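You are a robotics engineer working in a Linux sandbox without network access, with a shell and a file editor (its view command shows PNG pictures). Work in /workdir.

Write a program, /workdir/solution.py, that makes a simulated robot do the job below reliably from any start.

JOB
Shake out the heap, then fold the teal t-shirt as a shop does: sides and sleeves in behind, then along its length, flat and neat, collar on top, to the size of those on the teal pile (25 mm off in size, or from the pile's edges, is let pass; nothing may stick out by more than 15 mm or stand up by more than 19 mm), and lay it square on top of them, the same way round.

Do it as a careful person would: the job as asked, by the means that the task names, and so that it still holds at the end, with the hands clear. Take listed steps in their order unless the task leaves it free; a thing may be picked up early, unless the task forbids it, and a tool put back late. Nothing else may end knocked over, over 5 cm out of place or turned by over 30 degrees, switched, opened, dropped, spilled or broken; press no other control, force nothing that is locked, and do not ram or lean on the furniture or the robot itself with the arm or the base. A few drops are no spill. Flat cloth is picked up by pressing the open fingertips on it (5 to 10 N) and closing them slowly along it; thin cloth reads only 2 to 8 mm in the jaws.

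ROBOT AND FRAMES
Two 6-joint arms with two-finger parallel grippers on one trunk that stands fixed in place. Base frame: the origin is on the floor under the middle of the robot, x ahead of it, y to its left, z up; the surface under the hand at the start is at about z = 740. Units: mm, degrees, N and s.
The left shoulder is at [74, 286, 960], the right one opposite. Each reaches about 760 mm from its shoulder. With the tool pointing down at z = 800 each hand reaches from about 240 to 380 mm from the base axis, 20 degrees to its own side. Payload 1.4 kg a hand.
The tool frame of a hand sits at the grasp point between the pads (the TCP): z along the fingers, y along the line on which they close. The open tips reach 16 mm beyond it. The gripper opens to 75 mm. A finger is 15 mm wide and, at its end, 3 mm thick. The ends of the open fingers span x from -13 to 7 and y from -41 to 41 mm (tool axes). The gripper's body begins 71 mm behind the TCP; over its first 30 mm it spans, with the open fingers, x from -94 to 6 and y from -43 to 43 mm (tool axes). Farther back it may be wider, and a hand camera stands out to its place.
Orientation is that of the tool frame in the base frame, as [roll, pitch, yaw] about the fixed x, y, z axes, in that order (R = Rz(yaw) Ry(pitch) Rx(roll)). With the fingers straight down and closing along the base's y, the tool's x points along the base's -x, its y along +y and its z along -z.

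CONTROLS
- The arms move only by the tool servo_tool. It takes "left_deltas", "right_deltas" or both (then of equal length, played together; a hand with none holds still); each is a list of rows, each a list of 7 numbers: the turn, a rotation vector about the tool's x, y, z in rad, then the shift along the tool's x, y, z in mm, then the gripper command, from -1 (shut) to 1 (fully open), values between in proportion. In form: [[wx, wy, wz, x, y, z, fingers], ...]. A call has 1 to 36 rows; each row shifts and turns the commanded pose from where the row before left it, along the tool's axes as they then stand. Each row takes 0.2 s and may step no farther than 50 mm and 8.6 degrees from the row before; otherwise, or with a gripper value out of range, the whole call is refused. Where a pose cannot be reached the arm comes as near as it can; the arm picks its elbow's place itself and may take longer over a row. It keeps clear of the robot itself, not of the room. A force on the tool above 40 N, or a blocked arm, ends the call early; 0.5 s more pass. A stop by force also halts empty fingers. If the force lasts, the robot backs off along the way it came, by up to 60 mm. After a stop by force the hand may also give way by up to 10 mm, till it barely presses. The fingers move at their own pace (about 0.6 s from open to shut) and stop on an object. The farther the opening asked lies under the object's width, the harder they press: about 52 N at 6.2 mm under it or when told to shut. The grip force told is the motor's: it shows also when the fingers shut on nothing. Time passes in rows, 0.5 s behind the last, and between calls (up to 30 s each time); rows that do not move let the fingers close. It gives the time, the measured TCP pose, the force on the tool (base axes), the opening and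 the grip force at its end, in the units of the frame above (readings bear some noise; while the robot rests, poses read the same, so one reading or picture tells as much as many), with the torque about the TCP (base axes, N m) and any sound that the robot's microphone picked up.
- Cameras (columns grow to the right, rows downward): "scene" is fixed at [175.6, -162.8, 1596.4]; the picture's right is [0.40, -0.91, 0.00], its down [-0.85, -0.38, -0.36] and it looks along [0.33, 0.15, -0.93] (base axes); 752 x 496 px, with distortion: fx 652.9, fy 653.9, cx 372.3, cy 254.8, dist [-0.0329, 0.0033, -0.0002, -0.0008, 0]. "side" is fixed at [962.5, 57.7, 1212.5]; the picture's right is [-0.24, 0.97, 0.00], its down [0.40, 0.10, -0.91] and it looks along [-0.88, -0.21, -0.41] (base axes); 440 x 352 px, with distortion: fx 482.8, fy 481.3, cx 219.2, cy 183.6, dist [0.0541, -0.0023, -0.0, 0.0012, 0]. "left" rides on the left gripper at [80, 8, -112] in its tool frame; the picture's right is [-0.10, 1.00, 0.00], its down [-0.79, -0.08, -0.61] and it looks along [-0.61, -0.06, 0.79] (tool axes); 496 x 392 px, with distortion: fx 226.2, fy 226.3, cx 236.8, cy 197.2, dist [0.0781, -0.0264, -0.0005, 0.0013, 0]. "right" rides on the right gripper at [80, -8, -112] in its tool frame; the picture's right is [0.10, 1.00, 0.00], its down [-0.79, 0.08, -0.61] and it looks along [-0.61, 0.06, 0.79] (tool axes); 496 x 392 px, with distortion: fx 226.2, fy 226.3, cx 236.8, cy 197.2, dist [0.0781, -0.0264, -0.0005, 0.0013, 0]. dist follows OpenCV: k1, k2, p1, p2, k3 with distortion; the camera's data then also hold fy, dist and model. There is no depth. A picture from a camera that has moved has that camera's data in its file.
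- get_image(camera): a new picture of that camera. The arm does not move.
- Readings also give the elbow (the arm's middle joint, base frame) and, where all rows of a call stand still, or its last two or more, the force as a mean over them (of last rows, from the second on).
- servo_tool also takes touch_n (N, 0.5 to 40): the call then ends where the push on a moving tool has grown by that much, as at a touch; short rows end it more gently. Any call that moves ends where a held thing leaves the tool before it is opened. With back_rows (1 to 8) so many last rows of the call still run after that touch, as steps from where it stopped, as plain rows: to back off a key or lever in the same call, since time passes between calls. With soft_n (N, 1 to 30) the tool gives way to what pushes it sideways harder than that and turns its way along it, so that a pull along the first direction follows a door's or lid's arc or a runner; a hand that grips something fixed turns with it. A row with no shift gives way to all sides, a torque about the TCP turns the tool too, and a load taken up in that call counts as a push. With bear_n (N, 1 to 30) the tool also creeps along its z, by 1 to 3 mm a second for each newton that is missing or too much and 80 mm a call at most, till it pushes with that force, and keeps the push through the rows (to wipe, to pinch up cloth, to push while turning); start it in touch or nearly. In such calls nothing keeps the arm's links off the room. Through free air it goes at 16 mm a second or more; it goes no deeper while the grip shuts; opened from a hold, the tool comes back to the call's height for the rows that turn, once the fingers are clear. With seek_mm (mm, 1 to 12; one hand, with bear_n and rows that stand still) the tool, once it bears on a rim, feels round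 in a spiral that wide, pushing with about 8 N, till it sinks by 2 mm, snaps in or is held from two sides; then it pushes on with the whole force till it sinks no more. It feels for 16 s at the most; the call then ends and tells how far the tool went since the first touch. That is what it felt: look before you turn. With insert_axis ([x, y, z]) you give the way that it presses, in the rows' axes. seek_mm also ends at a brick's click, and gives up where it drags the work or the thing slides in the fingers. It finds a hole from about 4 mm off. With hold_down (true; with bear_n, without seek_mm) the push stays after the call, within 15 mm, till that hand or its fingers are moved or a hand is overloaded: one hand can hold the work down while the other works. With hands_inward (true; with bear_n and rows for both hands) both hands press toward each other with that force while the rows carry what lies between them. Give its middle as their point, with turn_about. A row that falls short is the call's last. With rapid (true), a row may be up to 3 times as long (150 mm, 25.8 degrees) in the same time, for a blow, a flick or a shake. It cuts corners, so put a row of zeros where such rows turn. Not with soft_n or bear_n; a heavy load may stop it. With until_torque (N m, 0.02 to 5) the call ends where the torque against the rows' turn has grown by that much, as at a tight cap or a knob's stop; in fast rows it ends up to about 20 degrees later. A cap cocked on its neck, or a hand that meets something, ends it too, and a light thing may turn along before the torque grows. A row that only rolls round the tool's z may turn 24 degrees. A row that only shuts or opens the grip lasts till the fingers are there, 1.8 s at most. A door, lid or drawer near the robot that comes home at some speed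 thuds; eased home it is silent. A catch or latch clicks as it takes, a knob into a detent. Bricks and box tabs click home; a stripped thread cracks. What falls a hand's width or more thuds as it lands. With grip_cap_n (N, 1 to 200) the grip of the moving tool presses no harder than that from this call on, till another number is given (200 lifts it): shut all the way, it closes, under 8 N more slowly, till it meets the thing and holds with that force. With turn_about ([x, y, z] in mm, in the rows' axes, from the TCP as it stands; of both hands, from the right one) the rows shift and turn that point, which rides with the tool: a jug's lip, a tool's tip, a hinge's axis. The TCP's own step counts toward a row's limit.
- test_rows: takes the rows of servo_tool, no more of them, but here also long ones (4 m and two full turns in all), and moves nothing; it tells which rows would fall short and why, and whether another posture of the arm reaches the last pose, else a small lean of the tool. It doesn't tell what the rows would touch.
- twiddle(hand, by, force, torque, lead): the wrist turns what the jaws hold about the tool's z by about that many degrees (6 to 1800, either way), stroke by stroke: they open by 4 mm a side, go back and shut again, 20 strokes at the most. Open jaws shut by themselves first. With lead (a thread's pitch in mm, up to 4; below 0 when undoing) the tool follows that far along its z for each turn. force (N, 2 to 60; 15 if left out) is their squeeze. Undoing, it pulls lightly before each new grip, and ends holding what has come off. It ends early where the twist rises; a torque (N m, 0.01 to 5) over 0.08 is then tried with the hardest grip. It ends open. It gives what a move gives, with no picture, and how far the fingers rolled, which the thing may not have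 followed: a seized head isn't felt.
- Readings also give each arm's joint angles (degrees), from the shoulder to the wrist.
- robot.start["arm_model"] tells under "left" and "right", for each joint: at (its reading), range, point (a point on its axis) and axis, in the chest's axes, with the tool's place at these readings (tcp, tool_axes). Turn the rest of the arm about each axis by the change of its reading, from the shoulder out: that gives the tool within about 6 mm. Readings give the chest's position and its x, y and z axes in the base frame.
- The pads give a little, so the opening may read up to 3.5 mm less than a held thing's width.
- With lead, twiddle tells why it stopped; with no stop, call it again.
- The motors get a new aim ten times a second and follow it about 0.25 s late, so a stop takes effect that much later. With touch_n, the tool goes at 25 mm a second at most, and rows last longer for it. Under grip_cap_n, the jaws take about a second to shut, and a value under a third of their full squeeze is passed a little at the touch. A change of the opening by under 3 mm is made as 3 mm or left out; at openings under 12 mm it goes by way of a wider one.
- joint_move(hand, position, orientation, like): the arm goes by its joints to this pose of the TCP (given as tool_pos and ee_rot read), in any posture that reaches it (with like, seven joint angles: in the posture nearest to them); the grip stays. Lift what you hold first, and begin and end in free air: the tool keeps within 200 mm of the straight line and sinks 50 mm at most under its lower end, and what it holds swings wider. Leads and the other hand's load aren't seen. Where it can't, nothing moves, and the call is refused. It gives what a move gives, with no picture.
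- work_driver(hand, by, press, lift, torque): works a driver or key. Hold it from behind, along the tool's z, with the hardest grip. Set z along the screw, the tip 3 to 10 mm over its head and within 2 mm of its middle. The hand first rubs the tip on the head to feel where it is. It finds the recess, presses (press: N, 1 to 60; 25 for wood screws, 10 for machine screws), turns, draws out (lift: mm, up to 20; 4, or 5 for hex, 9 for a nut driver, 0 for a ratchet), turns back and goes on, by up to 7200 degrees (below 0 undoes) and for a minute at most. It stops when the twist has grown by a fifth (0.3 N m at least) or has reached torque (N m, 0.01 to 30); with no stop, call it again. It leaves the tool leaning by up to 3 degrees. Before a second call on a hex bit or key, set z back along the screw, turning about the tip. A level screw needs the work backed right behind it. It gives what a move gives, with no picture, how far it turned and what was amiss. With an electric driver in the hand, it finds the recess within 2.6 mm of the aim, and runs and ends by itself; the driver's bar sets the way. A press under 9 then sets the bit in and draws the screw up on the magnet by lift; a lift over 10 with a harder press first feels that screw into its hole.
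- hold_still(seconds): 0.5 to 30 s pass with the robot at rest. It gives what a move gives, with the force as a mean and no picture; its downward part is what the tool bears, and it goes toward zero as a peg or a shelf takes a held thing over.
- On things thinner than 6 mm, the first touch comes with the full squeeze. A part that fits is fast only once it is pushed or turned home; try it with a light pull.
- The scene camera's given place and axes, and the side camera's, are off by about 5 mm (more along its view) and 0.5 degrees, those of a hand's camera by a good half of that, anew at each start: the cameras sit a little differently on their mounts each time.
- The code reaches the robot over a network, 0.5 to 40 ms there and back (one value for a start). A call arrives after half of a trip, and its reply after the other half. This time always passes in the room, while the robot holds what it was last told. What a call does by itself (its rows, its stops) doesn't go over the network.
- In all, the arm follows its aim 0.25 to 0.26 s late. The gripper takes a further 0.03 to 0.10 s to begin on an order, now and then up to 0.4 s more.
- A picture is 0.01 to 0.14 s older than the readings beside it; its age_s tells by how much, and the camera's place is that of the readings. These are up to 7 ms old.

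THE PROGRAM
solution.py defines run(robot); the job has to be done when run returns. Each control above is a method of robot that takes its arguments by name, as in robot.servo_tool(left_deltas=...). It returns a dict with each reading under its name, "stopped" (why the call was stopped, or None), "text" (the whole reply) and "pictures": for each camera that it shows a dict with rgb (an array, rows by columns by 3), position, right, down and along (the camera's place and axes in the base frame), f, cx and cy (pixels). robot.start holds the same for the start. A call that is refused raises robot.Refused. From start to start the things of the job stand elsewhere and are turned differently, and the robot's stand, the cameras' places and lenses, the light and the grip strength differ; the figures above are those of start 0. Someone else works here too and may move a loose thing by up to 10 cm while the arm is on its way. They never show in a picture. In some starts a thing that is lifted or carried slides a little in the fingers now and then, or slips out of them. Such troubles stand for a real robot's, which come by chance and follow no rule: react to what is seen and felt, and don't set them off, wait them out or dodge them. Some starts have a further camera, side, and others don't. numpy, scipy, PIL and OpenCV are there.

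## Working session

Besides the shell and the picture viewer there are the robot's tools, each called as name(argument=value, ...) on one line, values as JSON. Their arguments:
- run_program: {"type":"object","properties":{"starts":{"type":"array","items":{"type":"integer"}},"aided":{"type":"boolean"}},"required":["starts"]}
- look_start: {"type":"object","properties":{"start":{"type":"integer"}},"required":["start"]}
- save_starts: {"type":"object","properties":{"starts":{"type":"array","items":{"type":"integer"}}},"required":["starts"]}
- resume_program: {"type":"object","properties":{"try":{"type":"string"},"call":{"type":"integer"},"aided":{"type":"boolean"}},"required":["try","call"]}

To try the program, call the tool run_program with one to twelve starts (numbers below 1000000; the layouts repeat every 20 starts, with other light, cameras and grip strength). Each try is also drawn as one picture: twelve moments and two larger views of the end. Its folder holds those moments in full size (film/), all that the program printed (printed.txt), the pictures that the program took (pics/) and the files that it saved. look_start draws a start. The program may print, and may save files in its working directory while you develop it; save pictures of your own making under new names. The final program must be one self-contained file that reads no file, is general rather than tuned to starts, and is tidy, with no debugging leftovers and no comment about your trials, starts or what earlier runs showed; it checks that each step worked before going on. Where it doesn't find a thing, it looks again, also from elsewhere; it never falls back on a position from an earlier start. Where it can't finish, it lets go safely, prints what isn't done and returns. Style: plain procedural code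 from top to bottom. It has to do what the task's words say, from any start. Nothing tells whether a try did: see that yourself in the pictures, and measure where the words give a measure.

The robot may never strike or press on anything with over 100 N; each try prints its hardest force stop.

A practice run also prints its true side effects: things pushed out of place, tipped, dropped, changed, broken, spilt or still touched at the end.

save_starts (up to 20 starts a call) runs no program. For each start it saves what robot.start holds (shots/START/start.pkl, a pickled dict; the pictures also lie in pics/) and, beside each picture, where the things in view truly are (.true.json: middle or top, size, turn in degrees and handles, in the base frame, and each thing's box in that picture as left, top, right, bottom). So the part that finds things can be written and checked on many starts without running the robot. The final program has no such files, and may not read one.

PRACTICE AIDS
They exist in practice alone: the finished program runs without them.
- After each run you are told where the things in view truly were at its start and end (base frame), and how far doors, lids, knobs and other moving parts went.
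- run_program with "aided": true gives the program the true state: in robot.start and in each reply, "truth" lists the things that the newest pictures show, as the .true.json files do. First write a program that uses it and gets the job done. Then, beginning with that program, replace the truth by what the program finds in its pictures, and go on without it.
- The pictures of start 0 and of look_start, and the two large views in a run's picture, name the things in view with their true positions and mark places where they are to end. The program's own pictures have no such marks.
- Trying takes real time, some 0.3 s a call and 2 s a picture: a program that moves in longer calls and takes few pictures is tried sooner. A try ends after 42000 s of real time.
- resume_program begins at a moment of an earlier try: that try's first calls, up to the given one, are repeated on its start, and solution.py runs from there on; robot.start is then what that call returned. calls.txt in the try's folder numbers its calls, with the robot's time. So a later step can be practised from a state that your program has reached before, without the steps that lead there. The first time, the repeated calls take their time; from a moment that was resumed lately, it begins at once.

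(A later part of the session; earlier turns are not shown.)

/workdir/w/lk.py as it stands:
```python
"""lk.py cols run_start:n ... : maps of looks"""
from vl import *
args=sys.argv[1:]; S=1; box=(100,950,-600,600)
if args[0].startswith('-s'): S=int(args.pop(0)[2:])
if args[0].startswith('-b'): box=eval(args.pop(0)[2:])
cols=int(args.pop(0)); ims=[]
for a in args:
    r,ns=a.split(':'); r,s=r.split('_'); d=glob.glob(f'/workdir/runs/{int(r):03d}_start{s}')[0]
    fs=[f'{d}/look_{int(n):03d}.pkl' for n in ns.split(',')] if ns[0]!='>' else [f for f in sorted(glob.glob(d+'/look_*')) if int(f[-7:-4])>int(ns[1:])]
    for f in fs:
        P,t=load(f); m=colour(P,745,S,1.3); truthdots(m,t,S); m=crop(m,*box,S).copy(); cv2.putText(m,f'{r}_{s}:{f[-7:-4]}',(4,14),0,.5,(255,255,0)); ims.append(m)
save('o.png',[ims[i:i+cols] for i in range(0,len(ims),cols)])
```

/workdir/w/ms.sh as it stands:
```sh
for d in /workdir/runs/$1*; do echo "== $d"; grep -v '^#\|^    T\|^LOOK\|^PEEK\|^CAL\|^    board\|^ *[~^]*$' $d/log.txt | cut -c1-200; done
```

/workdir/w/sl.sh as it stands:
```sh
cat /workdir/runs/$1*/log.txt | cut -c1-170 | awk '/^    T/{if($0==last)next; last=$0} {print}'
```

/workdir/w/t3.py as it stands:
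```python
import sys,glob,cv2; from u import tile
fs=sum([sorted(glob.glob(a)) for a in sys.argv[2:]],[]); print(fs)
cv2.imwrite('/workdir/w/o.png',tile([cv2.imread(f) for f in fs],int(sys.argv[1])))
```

```bash
cd /workdir; sh w/ms.sh 037; python3 w/lk.py 4 '37_25:>50' '37_32:>50'
```

```text
== /workdir/runs/037_start25
[480. 265.   0.]
MARK cal 22 00:58:58
room [ 344.8 -612.     0. ] 552.1354288978899
MARK make_room 34 00:59:31
MARK take_heap 46 01:00:16
diagonal 743.1400209793649
lay 260 450 743.1400209793649
lay 740 75 743.1400209793649
sleeve [865.4 128.4 -43.8] 0.9603960396039604
print 0.0
MARK take_one_side 80 01:07:12
lay 290 585 591.8561953527835
lay 820 100 591.8561953527835
MARK spread_out 91 01:09:19
inspect [684.2 244.6  -1. ] 1.0 [666.3 241.5   3.1] 1.0
print 0.2711598746081505
lay 280 505 618.81864338662
lay 770 45 618.81864338662
MARK fold_first_side 113 01:12:38
inspect [665.6 238.2  -3.6] 0.9152542372881356 [642.2 244.9   2.6] 1.0
print 0.0
sleeve [627.7 253.7   3.9] 0.75 first fold too wide by [9.0, -2.0]
MARK fold_second_side 131 01:14:25
Traceback (most recent call last):
  File "solution.py", line 10, in run
    step(); mark(step.__name__)
  File "/workdir/w/parts/d_shirt.py", line 287, in fold_length
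    print("strip", strip, np.array([side_edges(field, strip, y) for y in range(-40, -600, -110)]).T,
  File "/workdir/w/parts/d_shirt.py", line 279, in side_edges
    FOLD + edge_at(field, pose, (FOLD, y - 30), (FOLD, y + 30)))
  File "/workdir/w/parts/d_shirt.py", line 74, in edge_at
    raise Trouble("an edge of the shirt is not where it should be")
a_motion.Trouble: an edge of the shirt is not where it should be
== /workdir/runs/037_start32
[480. 300.   0.]
MARK cal 22 00:58:59
room [ 568.2 -582.3    0. ] 674.3745262924219
MARK make_room 34 00:59:32
MARK take_heap 46 01:00:24
diagonal 737.5332194569413
lay 240 450 737.5332194569413
lay 740 75 737.5332194569413
sleeve [975.5 278.6 -47.9] 0.9900990099009901
print 0.0
MARK take_one_side 79 01:07:59
lay 280 585 553.5834918446895
lay 815 100 553.5834918446895
MARK spread_out 90 01:10:36
inspect [868.1  88.9 -35.1] 0.3559322033898305 [764.6 307.   -3.4] 0.9111111111111111
Traceback (most recent call last):
  File "solution.py", line 10, in run
    step(); mark(step.__name__)
  File "/workdir/w/parts/d_shirt.py", line 240, in fold_first_side
    _, hem, top = inspect(True)
  File "/workdir/w/parts/d_shirt.py", line 234, in inspect
    raise Trouble("the shirt does not lie flat and the right way up")
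a_motion.Trouble: the shirt does not lie flat and the right way up
```

View /workdir/w/o.png

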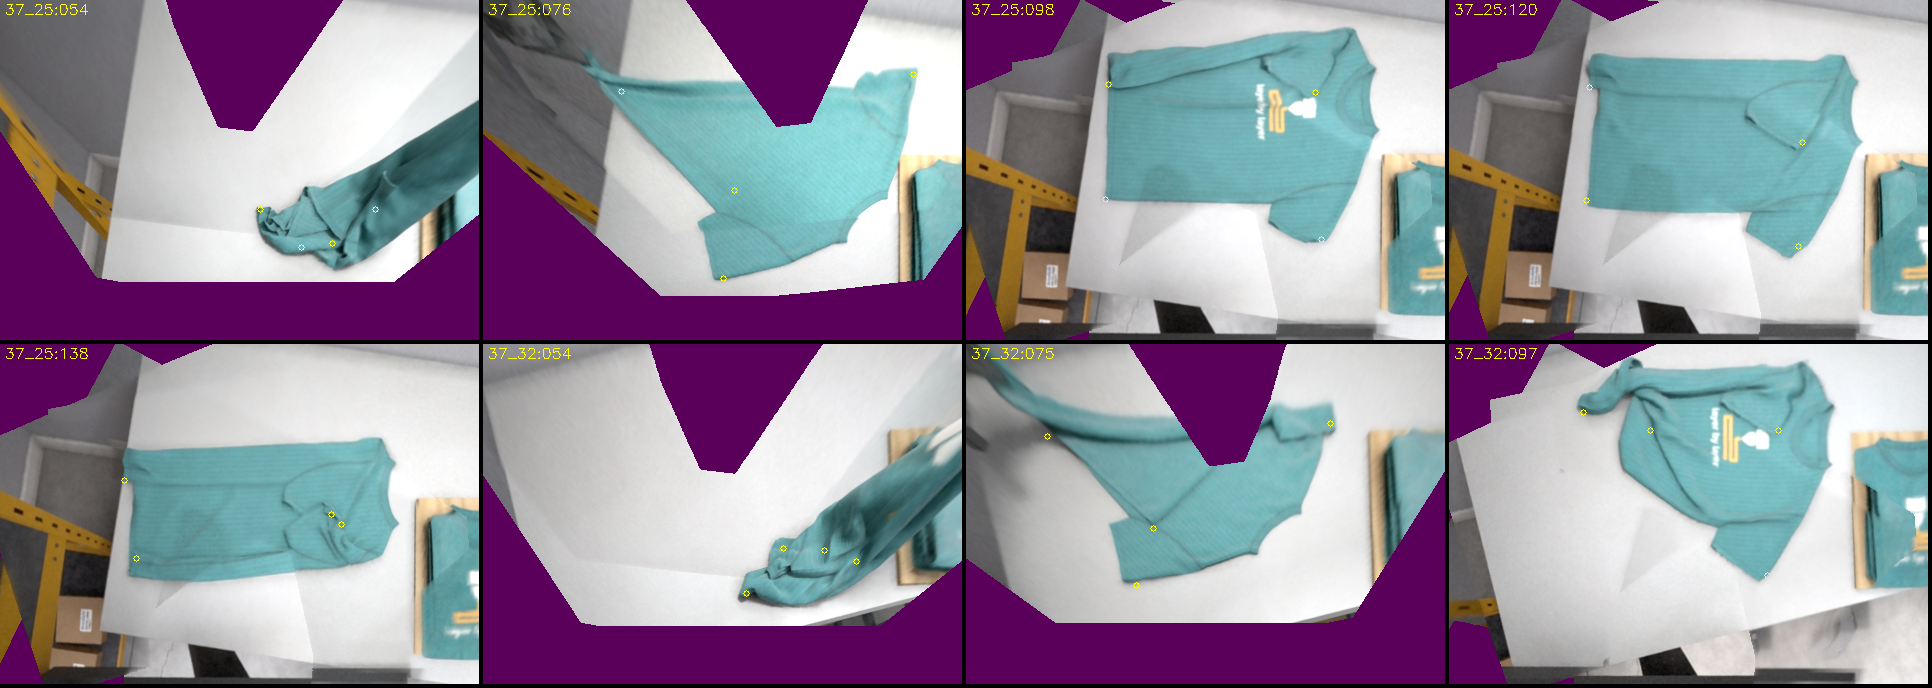

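```bash
cd /workdir; python3 w/t3.py 4 runs/037_start25/snap*; cp w/o.png w/t.png; python3 w/lk.py -s3 -b250,850,-420,330 2 37_25:120,138;  sh w/sl.sh 037_start25 | sed -n '/MARK spread_out/,/MARK fold_second/p' | grep -v 'R  |l 33[0-9],26'
```

```text
['runs/037_start25/snap_068_side.png', 'runs/037_start25/snap_070_side.png', 'runs/037_start25/snap_086_side.png', 'runs/037_start25/snap_088_side.png', 'runs/037_start25/snap_108_side.png', 'runs/037_start25/snap_110_side.png', 'runs/037_start25/snap_126_side.png', 'runs/037_start25/snap_128_side.png']
MARK spread_out 91 01:09:19
    T [[740, 242, 750], [453, 251, 742], [353, -290, 741], [719, -274, 750]] neck [706, -408, 742] open 0.79 top 772.0
    board [373.0, -598.0, 744.0] -1.0 [ 369.4 -599.4   -0.8]
#92 2r 122.7s 9R  |l 469,169,1037 e-2,0,4 F-1,-0,-1 w0.0 |r 351,-113,1102 e-1,2,2 F0,2,2 w0.0
#95 3r 126.4s 15R  |l 369,89,1203 e-1,-1,-2 F0,-2,2 w0.0 |r 444,-516,1092 e-1,5,5 F-4,0,-4 w0.0
#98 2r 128.7s 8R  |l 334,259,1110 e0,-3,-1 F0,-1,-1 w0.0 |r 337,-303,1115 e0,-3,4 F2,-1,2 w0.0
LOOK 98
inspect [684.2 244.6  -1. ] 1.0 [666.3 241.5   3.1] 1.0
print 0.2711598746081505
#99 2r 131.1s 7R  |l 539,225,838 e3,-6,10 F0,0,0 w44.6 |r 553,-374,828 e4,3,10 F2,0,0 w44.8
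#100 2r 132.1s 2  |l 541,226,784 e4,-6,9 F2,-0,1 w44.6 |r 550,-374,775 e1,3,9 F-1,-0,1 w44.8
#101 8r 133.2s 3  |l 539,229,762 e6,-6,22 F1,1,8 w44.6 |r 555,-376,757 e7,3,27 F-3,0,8 w44.8
#102 55r 138.7s 1  |l 540,228,763 e7,-8,23 F1,0,8 w3.6 |r 560,-379,756 e12,0,26 F-4,-0,6 w4.2
#103 33r 142.1s 13R  |l 428,235,1312 e-2,-3,-5 F-2,-1,-4 w3.2 |r 442,-340,1282 e-1,8,-2 F-1,1,-4 w4.0
    T [[485, 269, 922], [479, 260, 1240], [446, -275, 1068], [475, -267, 797]] neck [470, -369, 1154] open 0.15 top 1303.0
#104 6r 142.9s 1  |l 431,248,1310 e1,-10,-7 F0,-2,0 w3.2 |r 444,-355,1277 e1,12,-7 F2,3,1 w4.2
#105 5r 143.7s 1  |l 432,257,1312 e2,-16,-6 F-0,-4,-2 w3.2 |r 441,-361,1281 e-2,20,-2 F-1,4,-2 w4.6
#106 18r 145.9s 8R  |l 444,254,1301 e13,-20,-17 F-0,-2,-2 w3.2 |r 451,-363,1270 e9,18,-13 F-0,2,-2 w4.6
    T [[402, 238, 915], [480, 275, 1219], [446, -270, 1070], [438, -275, 781]] neck [484, -387, 1140] open 0.15 top 1288.0
lay 280 505 618.81864338662
#107 11r 147.4s 5  |l 259,244,1276 e-1,-9,-0 F1,-3,1 w3.2 |r 272,-360,1245 e-1,10,-1 F0,4,-1 w4.4
    T [[294, 265, 882], [305, 267, 1201], [247, -272, 1046], [315, -272, 754]] neck [307, -384, 1113] open 0.13 top 1269.0
lay 770 45 618.81864338662
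#109 30r 151.6s 17R  |l 752,254,820 e-2,-9,7 F-8,-0,0 w3.2 |r 760,-363,789 e0,9,4 F-3,0,2 w4.2
    T [[448, 258, 742], [735, 261, 748], [596, -282, 747], [335, -274, 741]] neck [675, -400, 743] open 0.68 top 806.0
#111 8r 152.5s 1  |l 754,257,821 e0,-7,7 F4,0,-1 w30.2 |r 763,-373,790 e3,-1,6 F4,-1,-0 w30.2
#112 8r 154.0s 4  |l 751,259,969 e0,-5,-1 F2,-0,-1 w30.2 |r 759,-373,923 e-1,-1,-14 F4,-2,-2 w30.2
MARK fold_first_side 113 01:12:38
    T [[449, 255, 742], [733, 248, 742], [595, -285, 747], [335, -274, 741]] neck [671, -404, 742] open 0.74 top 783.0
    board [373.0, -598.0, 744.0] -1.0 [ 369.4 -599.4   -0.8]
#114 2r 158.5s 9R  |l 471,166,1037 e0,-3,3 F-2,0,-0 w0.0 |r 351,-114,1103 e-0,1,3 F-1,0,0 w0.0
#117 3r 162.2s 15R  |l 371,87,1205 e1,-3,-0 F0,-1,0 w0.0 |r 443,-521,1092 e-1,-1,4 F-4,0,-3 w0.0
LOOK 120
inspect [665.6 238.2  -3.6] 0.9152542372881356 [642.2 244.9   2.6] 1.0
print 0.0
sleeve [627.7 253.7   3.9] 0.75 first fold too wide by [9.0, -2.0]
#121 2r 167.0s 8R  |l 448,230,838 e4,-1,9 F0,-0,2 w41.6 |r 319,-263,828 e7,-3,6 F-0,-0,2 w40.9
#122 2r 168.0s 2  |l 448,230,785 e4,-1,8 F-2,1,1 w41.6 |r 315,-263,775 e4,-2,5 F1,-0,-0 w40.9
#123 10r 169.1s 3  |l 450,230,762 e9,-1,17 F-4,1,7 w41.6 |r 317,-263,755 e8,-4,18 F-3,0,14 w40.7
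#124 13r 170.3s 1  |l 460,228,764 e19,-3,19 F-1,-0,6 w2.3 |r 331,-262,755 e23,-2,18 F-1,-0,13 w2.7
#125 23r 172.6s 8  |l 341,244,841 e9,-1,1 F3,-1,0 w2.3 |r 321,-233,960 e1,-2,-4 F0,-1,-2 w2.5
    T [[340, 261, 818], [609, 287, 747], [501, -253, 750], [308, -239, 932]] neck [577, -371, 742] open 0.67 top 959.0
#127 23r 175.2s 10  |l 416,245,781 e-2,-3,4 F-2,0,1 w2.3 |r 533,-231,775 e-3,0,5 F-5,-1,0 w2.5
    T [[415, 259, 760], [609, 287, 747], [501, -254, 745], [523, -234, 766]] neck [578, -372, 742] open 0.59 top 784.0
#129 9r 176.2s 1  |l 418,244,781 e0,-4,4 F-1,0,1 w30.2 |r 535,-232,775 e-1,-0,5 F-2,-0,-1 w29.4
#130 12r 177.8s 5  |l 420,246,955 e1,-1,-4 F-1,-0,-2 w30.2 |r 536,-234,940 e-1,2,-9 F-2,-0,-2 w29.4
#131 2r 180.0s 8R  |l 337,259,1109 e2,-3,-2 F-1,-0,-3 w30.2 |r 338,-297,1116 e2,3,4 F2,-1,3 w29.4
MARK fold_second_side 131 01:14:25
```

View /workdir/w/o.png

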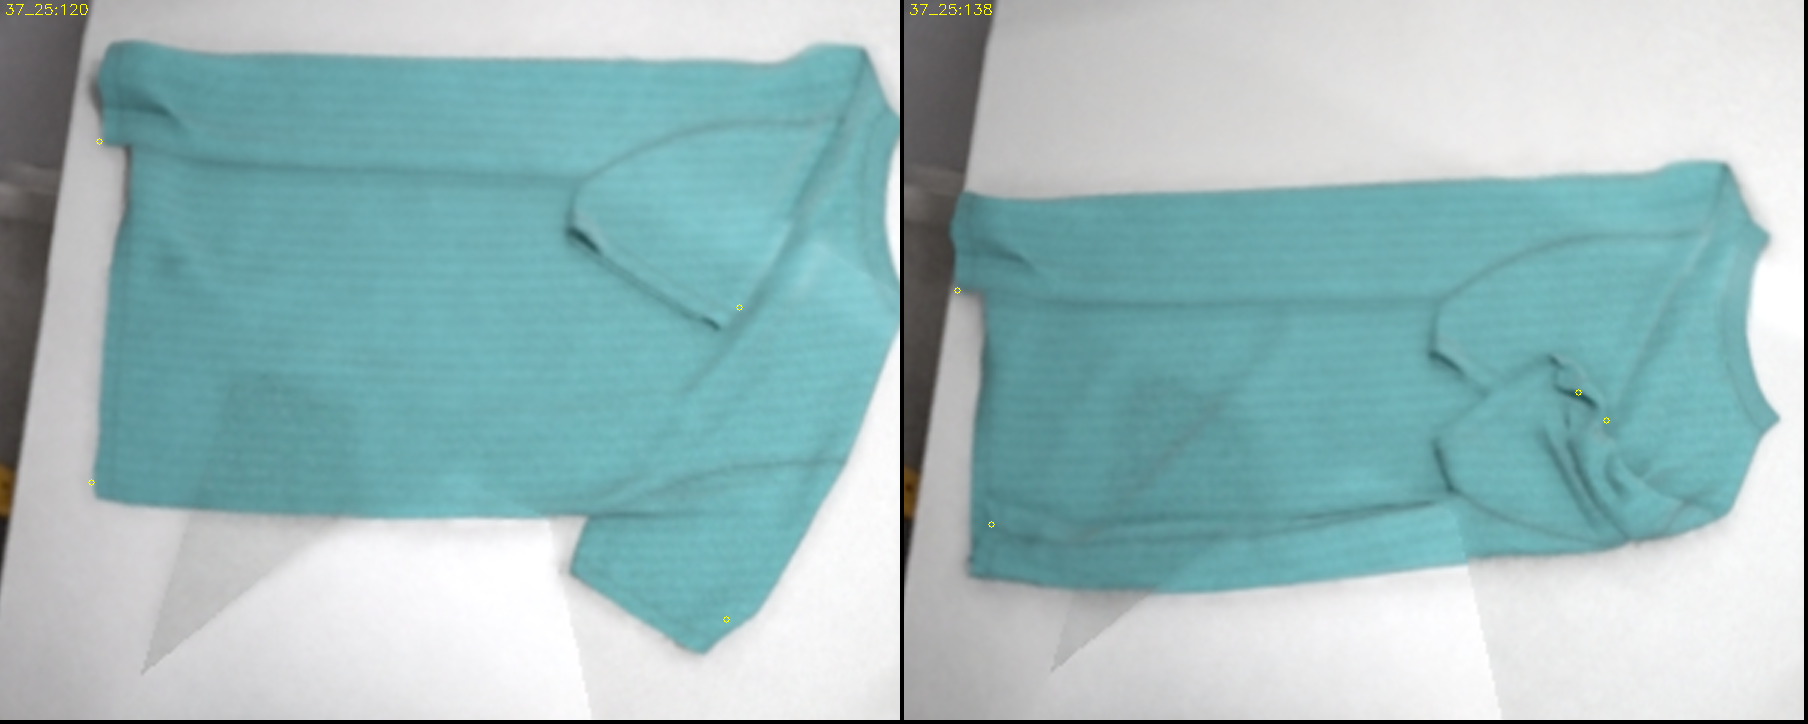

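View /workdir/w/t.png

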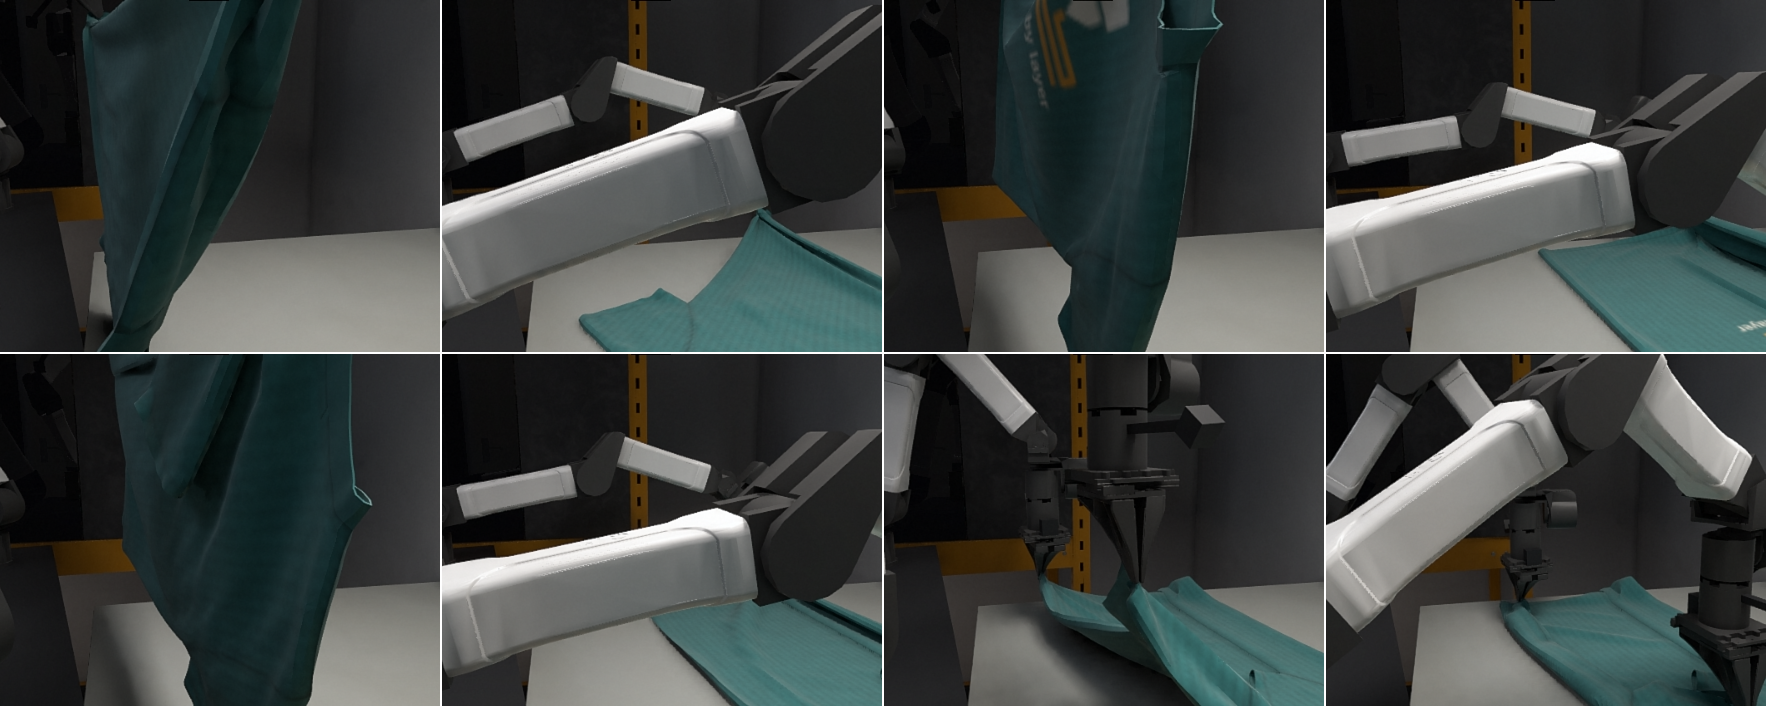

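```bash
cd /workdir; python3 w/t3.py 4 runs/037_start32/snap*; cp w/o.png w/t.png; python3 w/lk.py -s3 -b230,560,-330,60 4 37_25:54 37_32:54 36_25:54 36_32:54; cp w/o.png w/v.png; python3 w/lk.py -s2 -b280,950,-420,520 2 37_32:75,97; python3 - <<'E'
import cv2,numpy as np
I=[cv2.imread('/workdir/w/'+f) for f in('v.png','o.png','t.png')]; W=max(i.shape[1] for i in I)
cv2.imwrite('/workdir/w/o.png',np.vstack([np.pad(i,((0,0),(0,W-i.shape[1]),(0,0))) for i in I]))
E
sh w/sl.sh 037_start32 | sed -n '/MARK take_heap/,/MARK spread/p' | grep -v 'R  |l 33[0-9],26' | cut -c1-125
```

```text
['runs/037_start32/snap_067_side.png', 'runs/037_start32/snap_069_side.png', 'runs/037_start32/snap_085_side.png', 'runs/037_start32/snap_087_side.png']
MARK take_heap 46 01:00:24
    T [[499, -40, 744], [448, 55, 742], [617, 19, 753], [428, -33, 741]] neck [474, 163, 744] open 0.12 top 883.0
    board [539.0, -568.0, 744.0] 2.0 [ 536.9 -570.8    1.6]
#47 12r 61.1s 2  |l 335,261,1112 e1,-1,1 F0,-0,1 w0.0
#48 41r 64.9s 16R  |r 361,-29,1456 e3,3,-15 F-2,-0,-4 w2.9
    T [[390, -50, 742], [304, 41, 949], [345, -23, 1467], [278, 40, 827]] neck [424, 60, 1155] open 0.07 top 1491.0
#49 20r 67.1s 8R  |r 366,-25,1451 e7,6,-20 F1,0,2 w2.9
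    T [[275, -18, 742], [406, -59, 935], [350, -19, 1460], [411, -10, 808]] neck [373, -100, 1154] open 0.07 top 1484.0
#50 27r 70.0s 11  |r 416,-335,1245 e-2,2,-7 F1,-0,3 w2.9
    T [[328, -60, 741], [435, -253, 757], [408, -335, 1253], [439, -152, 741]] neck [453, -381, 915] open 0.15 top 1266.0
#51 14r 71.5s 5R  |l 151,12,1039 e-1,-3,5 F0,0,1 w0.0
    T [[328, -60, 741], [435, -254, 757], [408, -335, 1253], [439, -152, 741]] neck [448, -381, 914] open 0.15 top 1266.0
#53 14r 72.9s 4R  |l 351,11,1045 e-1,2,4 F-1,2,-1 w0.0
PEEK 54
#55 15r 74.7s 5R  |l 332,-70,829 e1,-1,6 F-1,1,1 w52.0
#56 8r 75.6s 2  |l 333,-72,779 e2,-3,8 F0,0,0 w52.0
    T [[328, -60, 742], [435, -254, 757], [408, -335, 1253], [439, -152, 741]] neck [448, -381, 914] open 0.15 top 1266.0
#57 11r 76.7s 3  |l 334,-78,764 e5,-11,27 F-1,2,7 w51.9
    T [[331, -67, 741], [436, -254, 758], [408, -335, 1253], [439, -152, 741]] neck [448, -381, 914] open 0.15 top 1266.0
#58 22r 78.5s 1  |l 340,-88,766 e11,-22,29 F2,-0,7 w6.6
#59 36r 81.7s 13R  |l 428,314,1303 e-2,-2,-6 F-2,-0,-5 w6.2 |r 433,-255,1278 e-2,2,-5 F-2,-1,-4 w2.9
    T [[432, 313, 1274], [462, 153, 920], [426, -253, 1286], [495, 177, 814]] neck [474, -158, 955] open 0.18 top 1313.0
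#60 9r 82.5s 1  |l 429,337,1306 e-2,-3,-2 F-1,-1,-4 w6.2 |r 435,-274,1277 e-0,4,-7 F1,0,3 w2.9
#61 8r 83.2s 1  |l 429,358,1306 e-2,-4,-2 F-1,-2,-5 w6.2 |r 434,-294,1276 e-2,5,-7 F-2,3,-5 w2.9
#62 9r 84.0s 1  |l 431,378,1300 e1,-5,-8 F2,-1,3 w6.2 |r 434,-312,1279 e-2,6,-5 F-2,2,-3 w2.9
#63 13r 85.0s 1  |l 426,394,1305 e-3,-9,-2 F-2,-2,-5 w6.4 |r 433,-327,1280 e-3,10,-3 F1,2,2 w2.9
#64 8r 85.7s 1  |l 427,404,1305 e-2,-15,-2 F-1,-4,-4 w6.4 |r 433,-336,1280 e-3,15,-3 F1,4,-1 w2.9
diagonal 737.5332194569413
#65 31r 88.8s 12R  |l 430,403,1302 e1,-14,-6 F2,-1,2 w6.4 |r 434,-337,1273 e-2,13,-10 F0,1,1 w2.9
    T [[435, 401, 1273], [464, 129, 993], [427, -336, 1281], [672, 168, 924]] neck [561, -169, 1000] open 0.35 top 1313.0
lay 240 450 737.5332194569413
#66 15r 90.6s 6  |l 216,404,1203 e0,-11,0 F1,-2,1 w6.4 |r 226,-331,1187 e-1,9,-0 F1,2,2 w2.9
    T [[223, 398, 1181], [195, 131, 898], [219, -331, 1193], [215, 181, 759]] neck [216, -166, 885] open 0.14 top 1219.0
lay 740 75 737.5332194569413
#68 37r 94.6s 16  |l 726,398,840 e-1,-10,6 F-8,-3,1 w6.4 |r 729,-333,820 e-3,10,2 F-9,2,-0 w2.9
    T [[719, 391, 808], [489, 124, 746], [727, -332, 820], [350, 173, 743]] neck [485, -173, 742] open 0.54 top 843.0
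#70 8r 95.6s 1  |r 732,-340,822 e0,4,4 F2,-1,-1 w29.8
#71 9r 96.8s 3  |r 731,-342,935 e1,1,-5 F7,-1,0 w29.8
    T [[720, 395, 808], [489, 130, 746], [752, -313, 748], [348, 173, 743]] neck [486, -166, 742] open 0.56 top 844.0
#72 22r 99.3s 10R  |r 173,-84,1023 e1,3,1 F0,2,0 w0.0
#74 12r 100.7s 4R  |r 357,-73,1030 e-2,-4,0 F-0,-1,0 w0.0
PEEK 75
sleeve [975.5 278.6 -47.9] 0.9900990099009901
#76 16r 102.7s 6R  |r 395,25,828 e2,1,5 F-2,-1,0 w52.4
#77 8r 103.6s 2  |r 397,27,779 e3,2,7 F-1,1,1 w52.4
#78 10r 104.8s 3  |r 398,29,758 e6,5,21 F-1,-1,6 w52.3
#79 12r 106.1s 1  |r 404,36,758 e12,12,22 F-0,-0,5 w3.2
print 0.0
MARK take_one_side 79 01:07:59
    T [[720, 395, 808], [482, 129, 746], [752, -313, 748], [340, 174, 744]] neck [485, -164, 742] open 0.55 top 844.0
    board [539.0, -568.0, 744.0] 2.0 [ 536.9 -570.8    1.6]
#80 32r 109.4s 13R  |l 429,258,1363 e3,-10,-4 F-2,-3,-4 w6.4 |r 436,-267,1329 e-1,11,-9 F-1,3,-4 w3.1
    T [[439, 254, 1334], [504, 82, 1101], [508, -233, 844], [423, -215, 1209]] neck [459, -319, 1208] open 0.14 top 1375.0
#81 8r 110.2s 1  |l 429,267,1362 e4,-14,-5 F-0,-4,1 w6.4 |r 434,-278,1334 e-3,13,-5 F1,4,2 w3.1
#82 7r 110.9s 1  |l 428,272,1362 e3,-20,-5 F1,-5,1 w6.4 |r 434,-284,1334 e-3,18,-5 F2,5,3 w3.1
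#83 24r 113.1s 8R  |l 436,270,1360 e10,-23,-8 F1,-4,-1 w6.4 |r 439,-285,1330 e2,16,-8 F1,4,2 w3.1
    T [[446, 265, 1330], [591, 77, 1175], [390, -155, 860], [439, -224, 1213]] neck [427, -315, 1202] open 0.17 top 1377.0
lay 280 585 553.5834918446895
#84 17r 115.0s 5R  |l 251,278,1333 e-7,-13,3 F-0,-4,-2 w6.2 |r 277,-274,1311 e9,19,-5 F1,1,-3 w3.1
    T [[256, 272, 1319], [321, 98, 1119], [333, -178, 815], [259, -216, 1188]] neck [298, -314, 1175] open 0.13 top 1361.0
lay 815 100 553.5834918446895
#86 45r 119.7s 19R  |l 796,264,863 e-0,-14,4 F-2,-1,1 w6.0 |r 807,-272,834 e-1,15,0 F4,1,-0 w3.1
    T [[794, 260, 821], [735, 96, 742], [372, -198, 742], [735, -224, 748]] neck [725, -335, 767] open 0.52 top 871.0
#88 9r 120.7s 1  |l 796,274,863 e0,-4,4 F1,1,1 w30.0 |r 808,-282,834 e-1,5,1 F-1,-0,-0 w30.2
#89 8r 121.9s 3  |l 794,275,953 e1,-3,-6 F7,-1,-1 w30.0 |r 808,-284,922 e1,3,-10 F4,1,-1 w30.2
MARK spread_out 90 01:10:36
```

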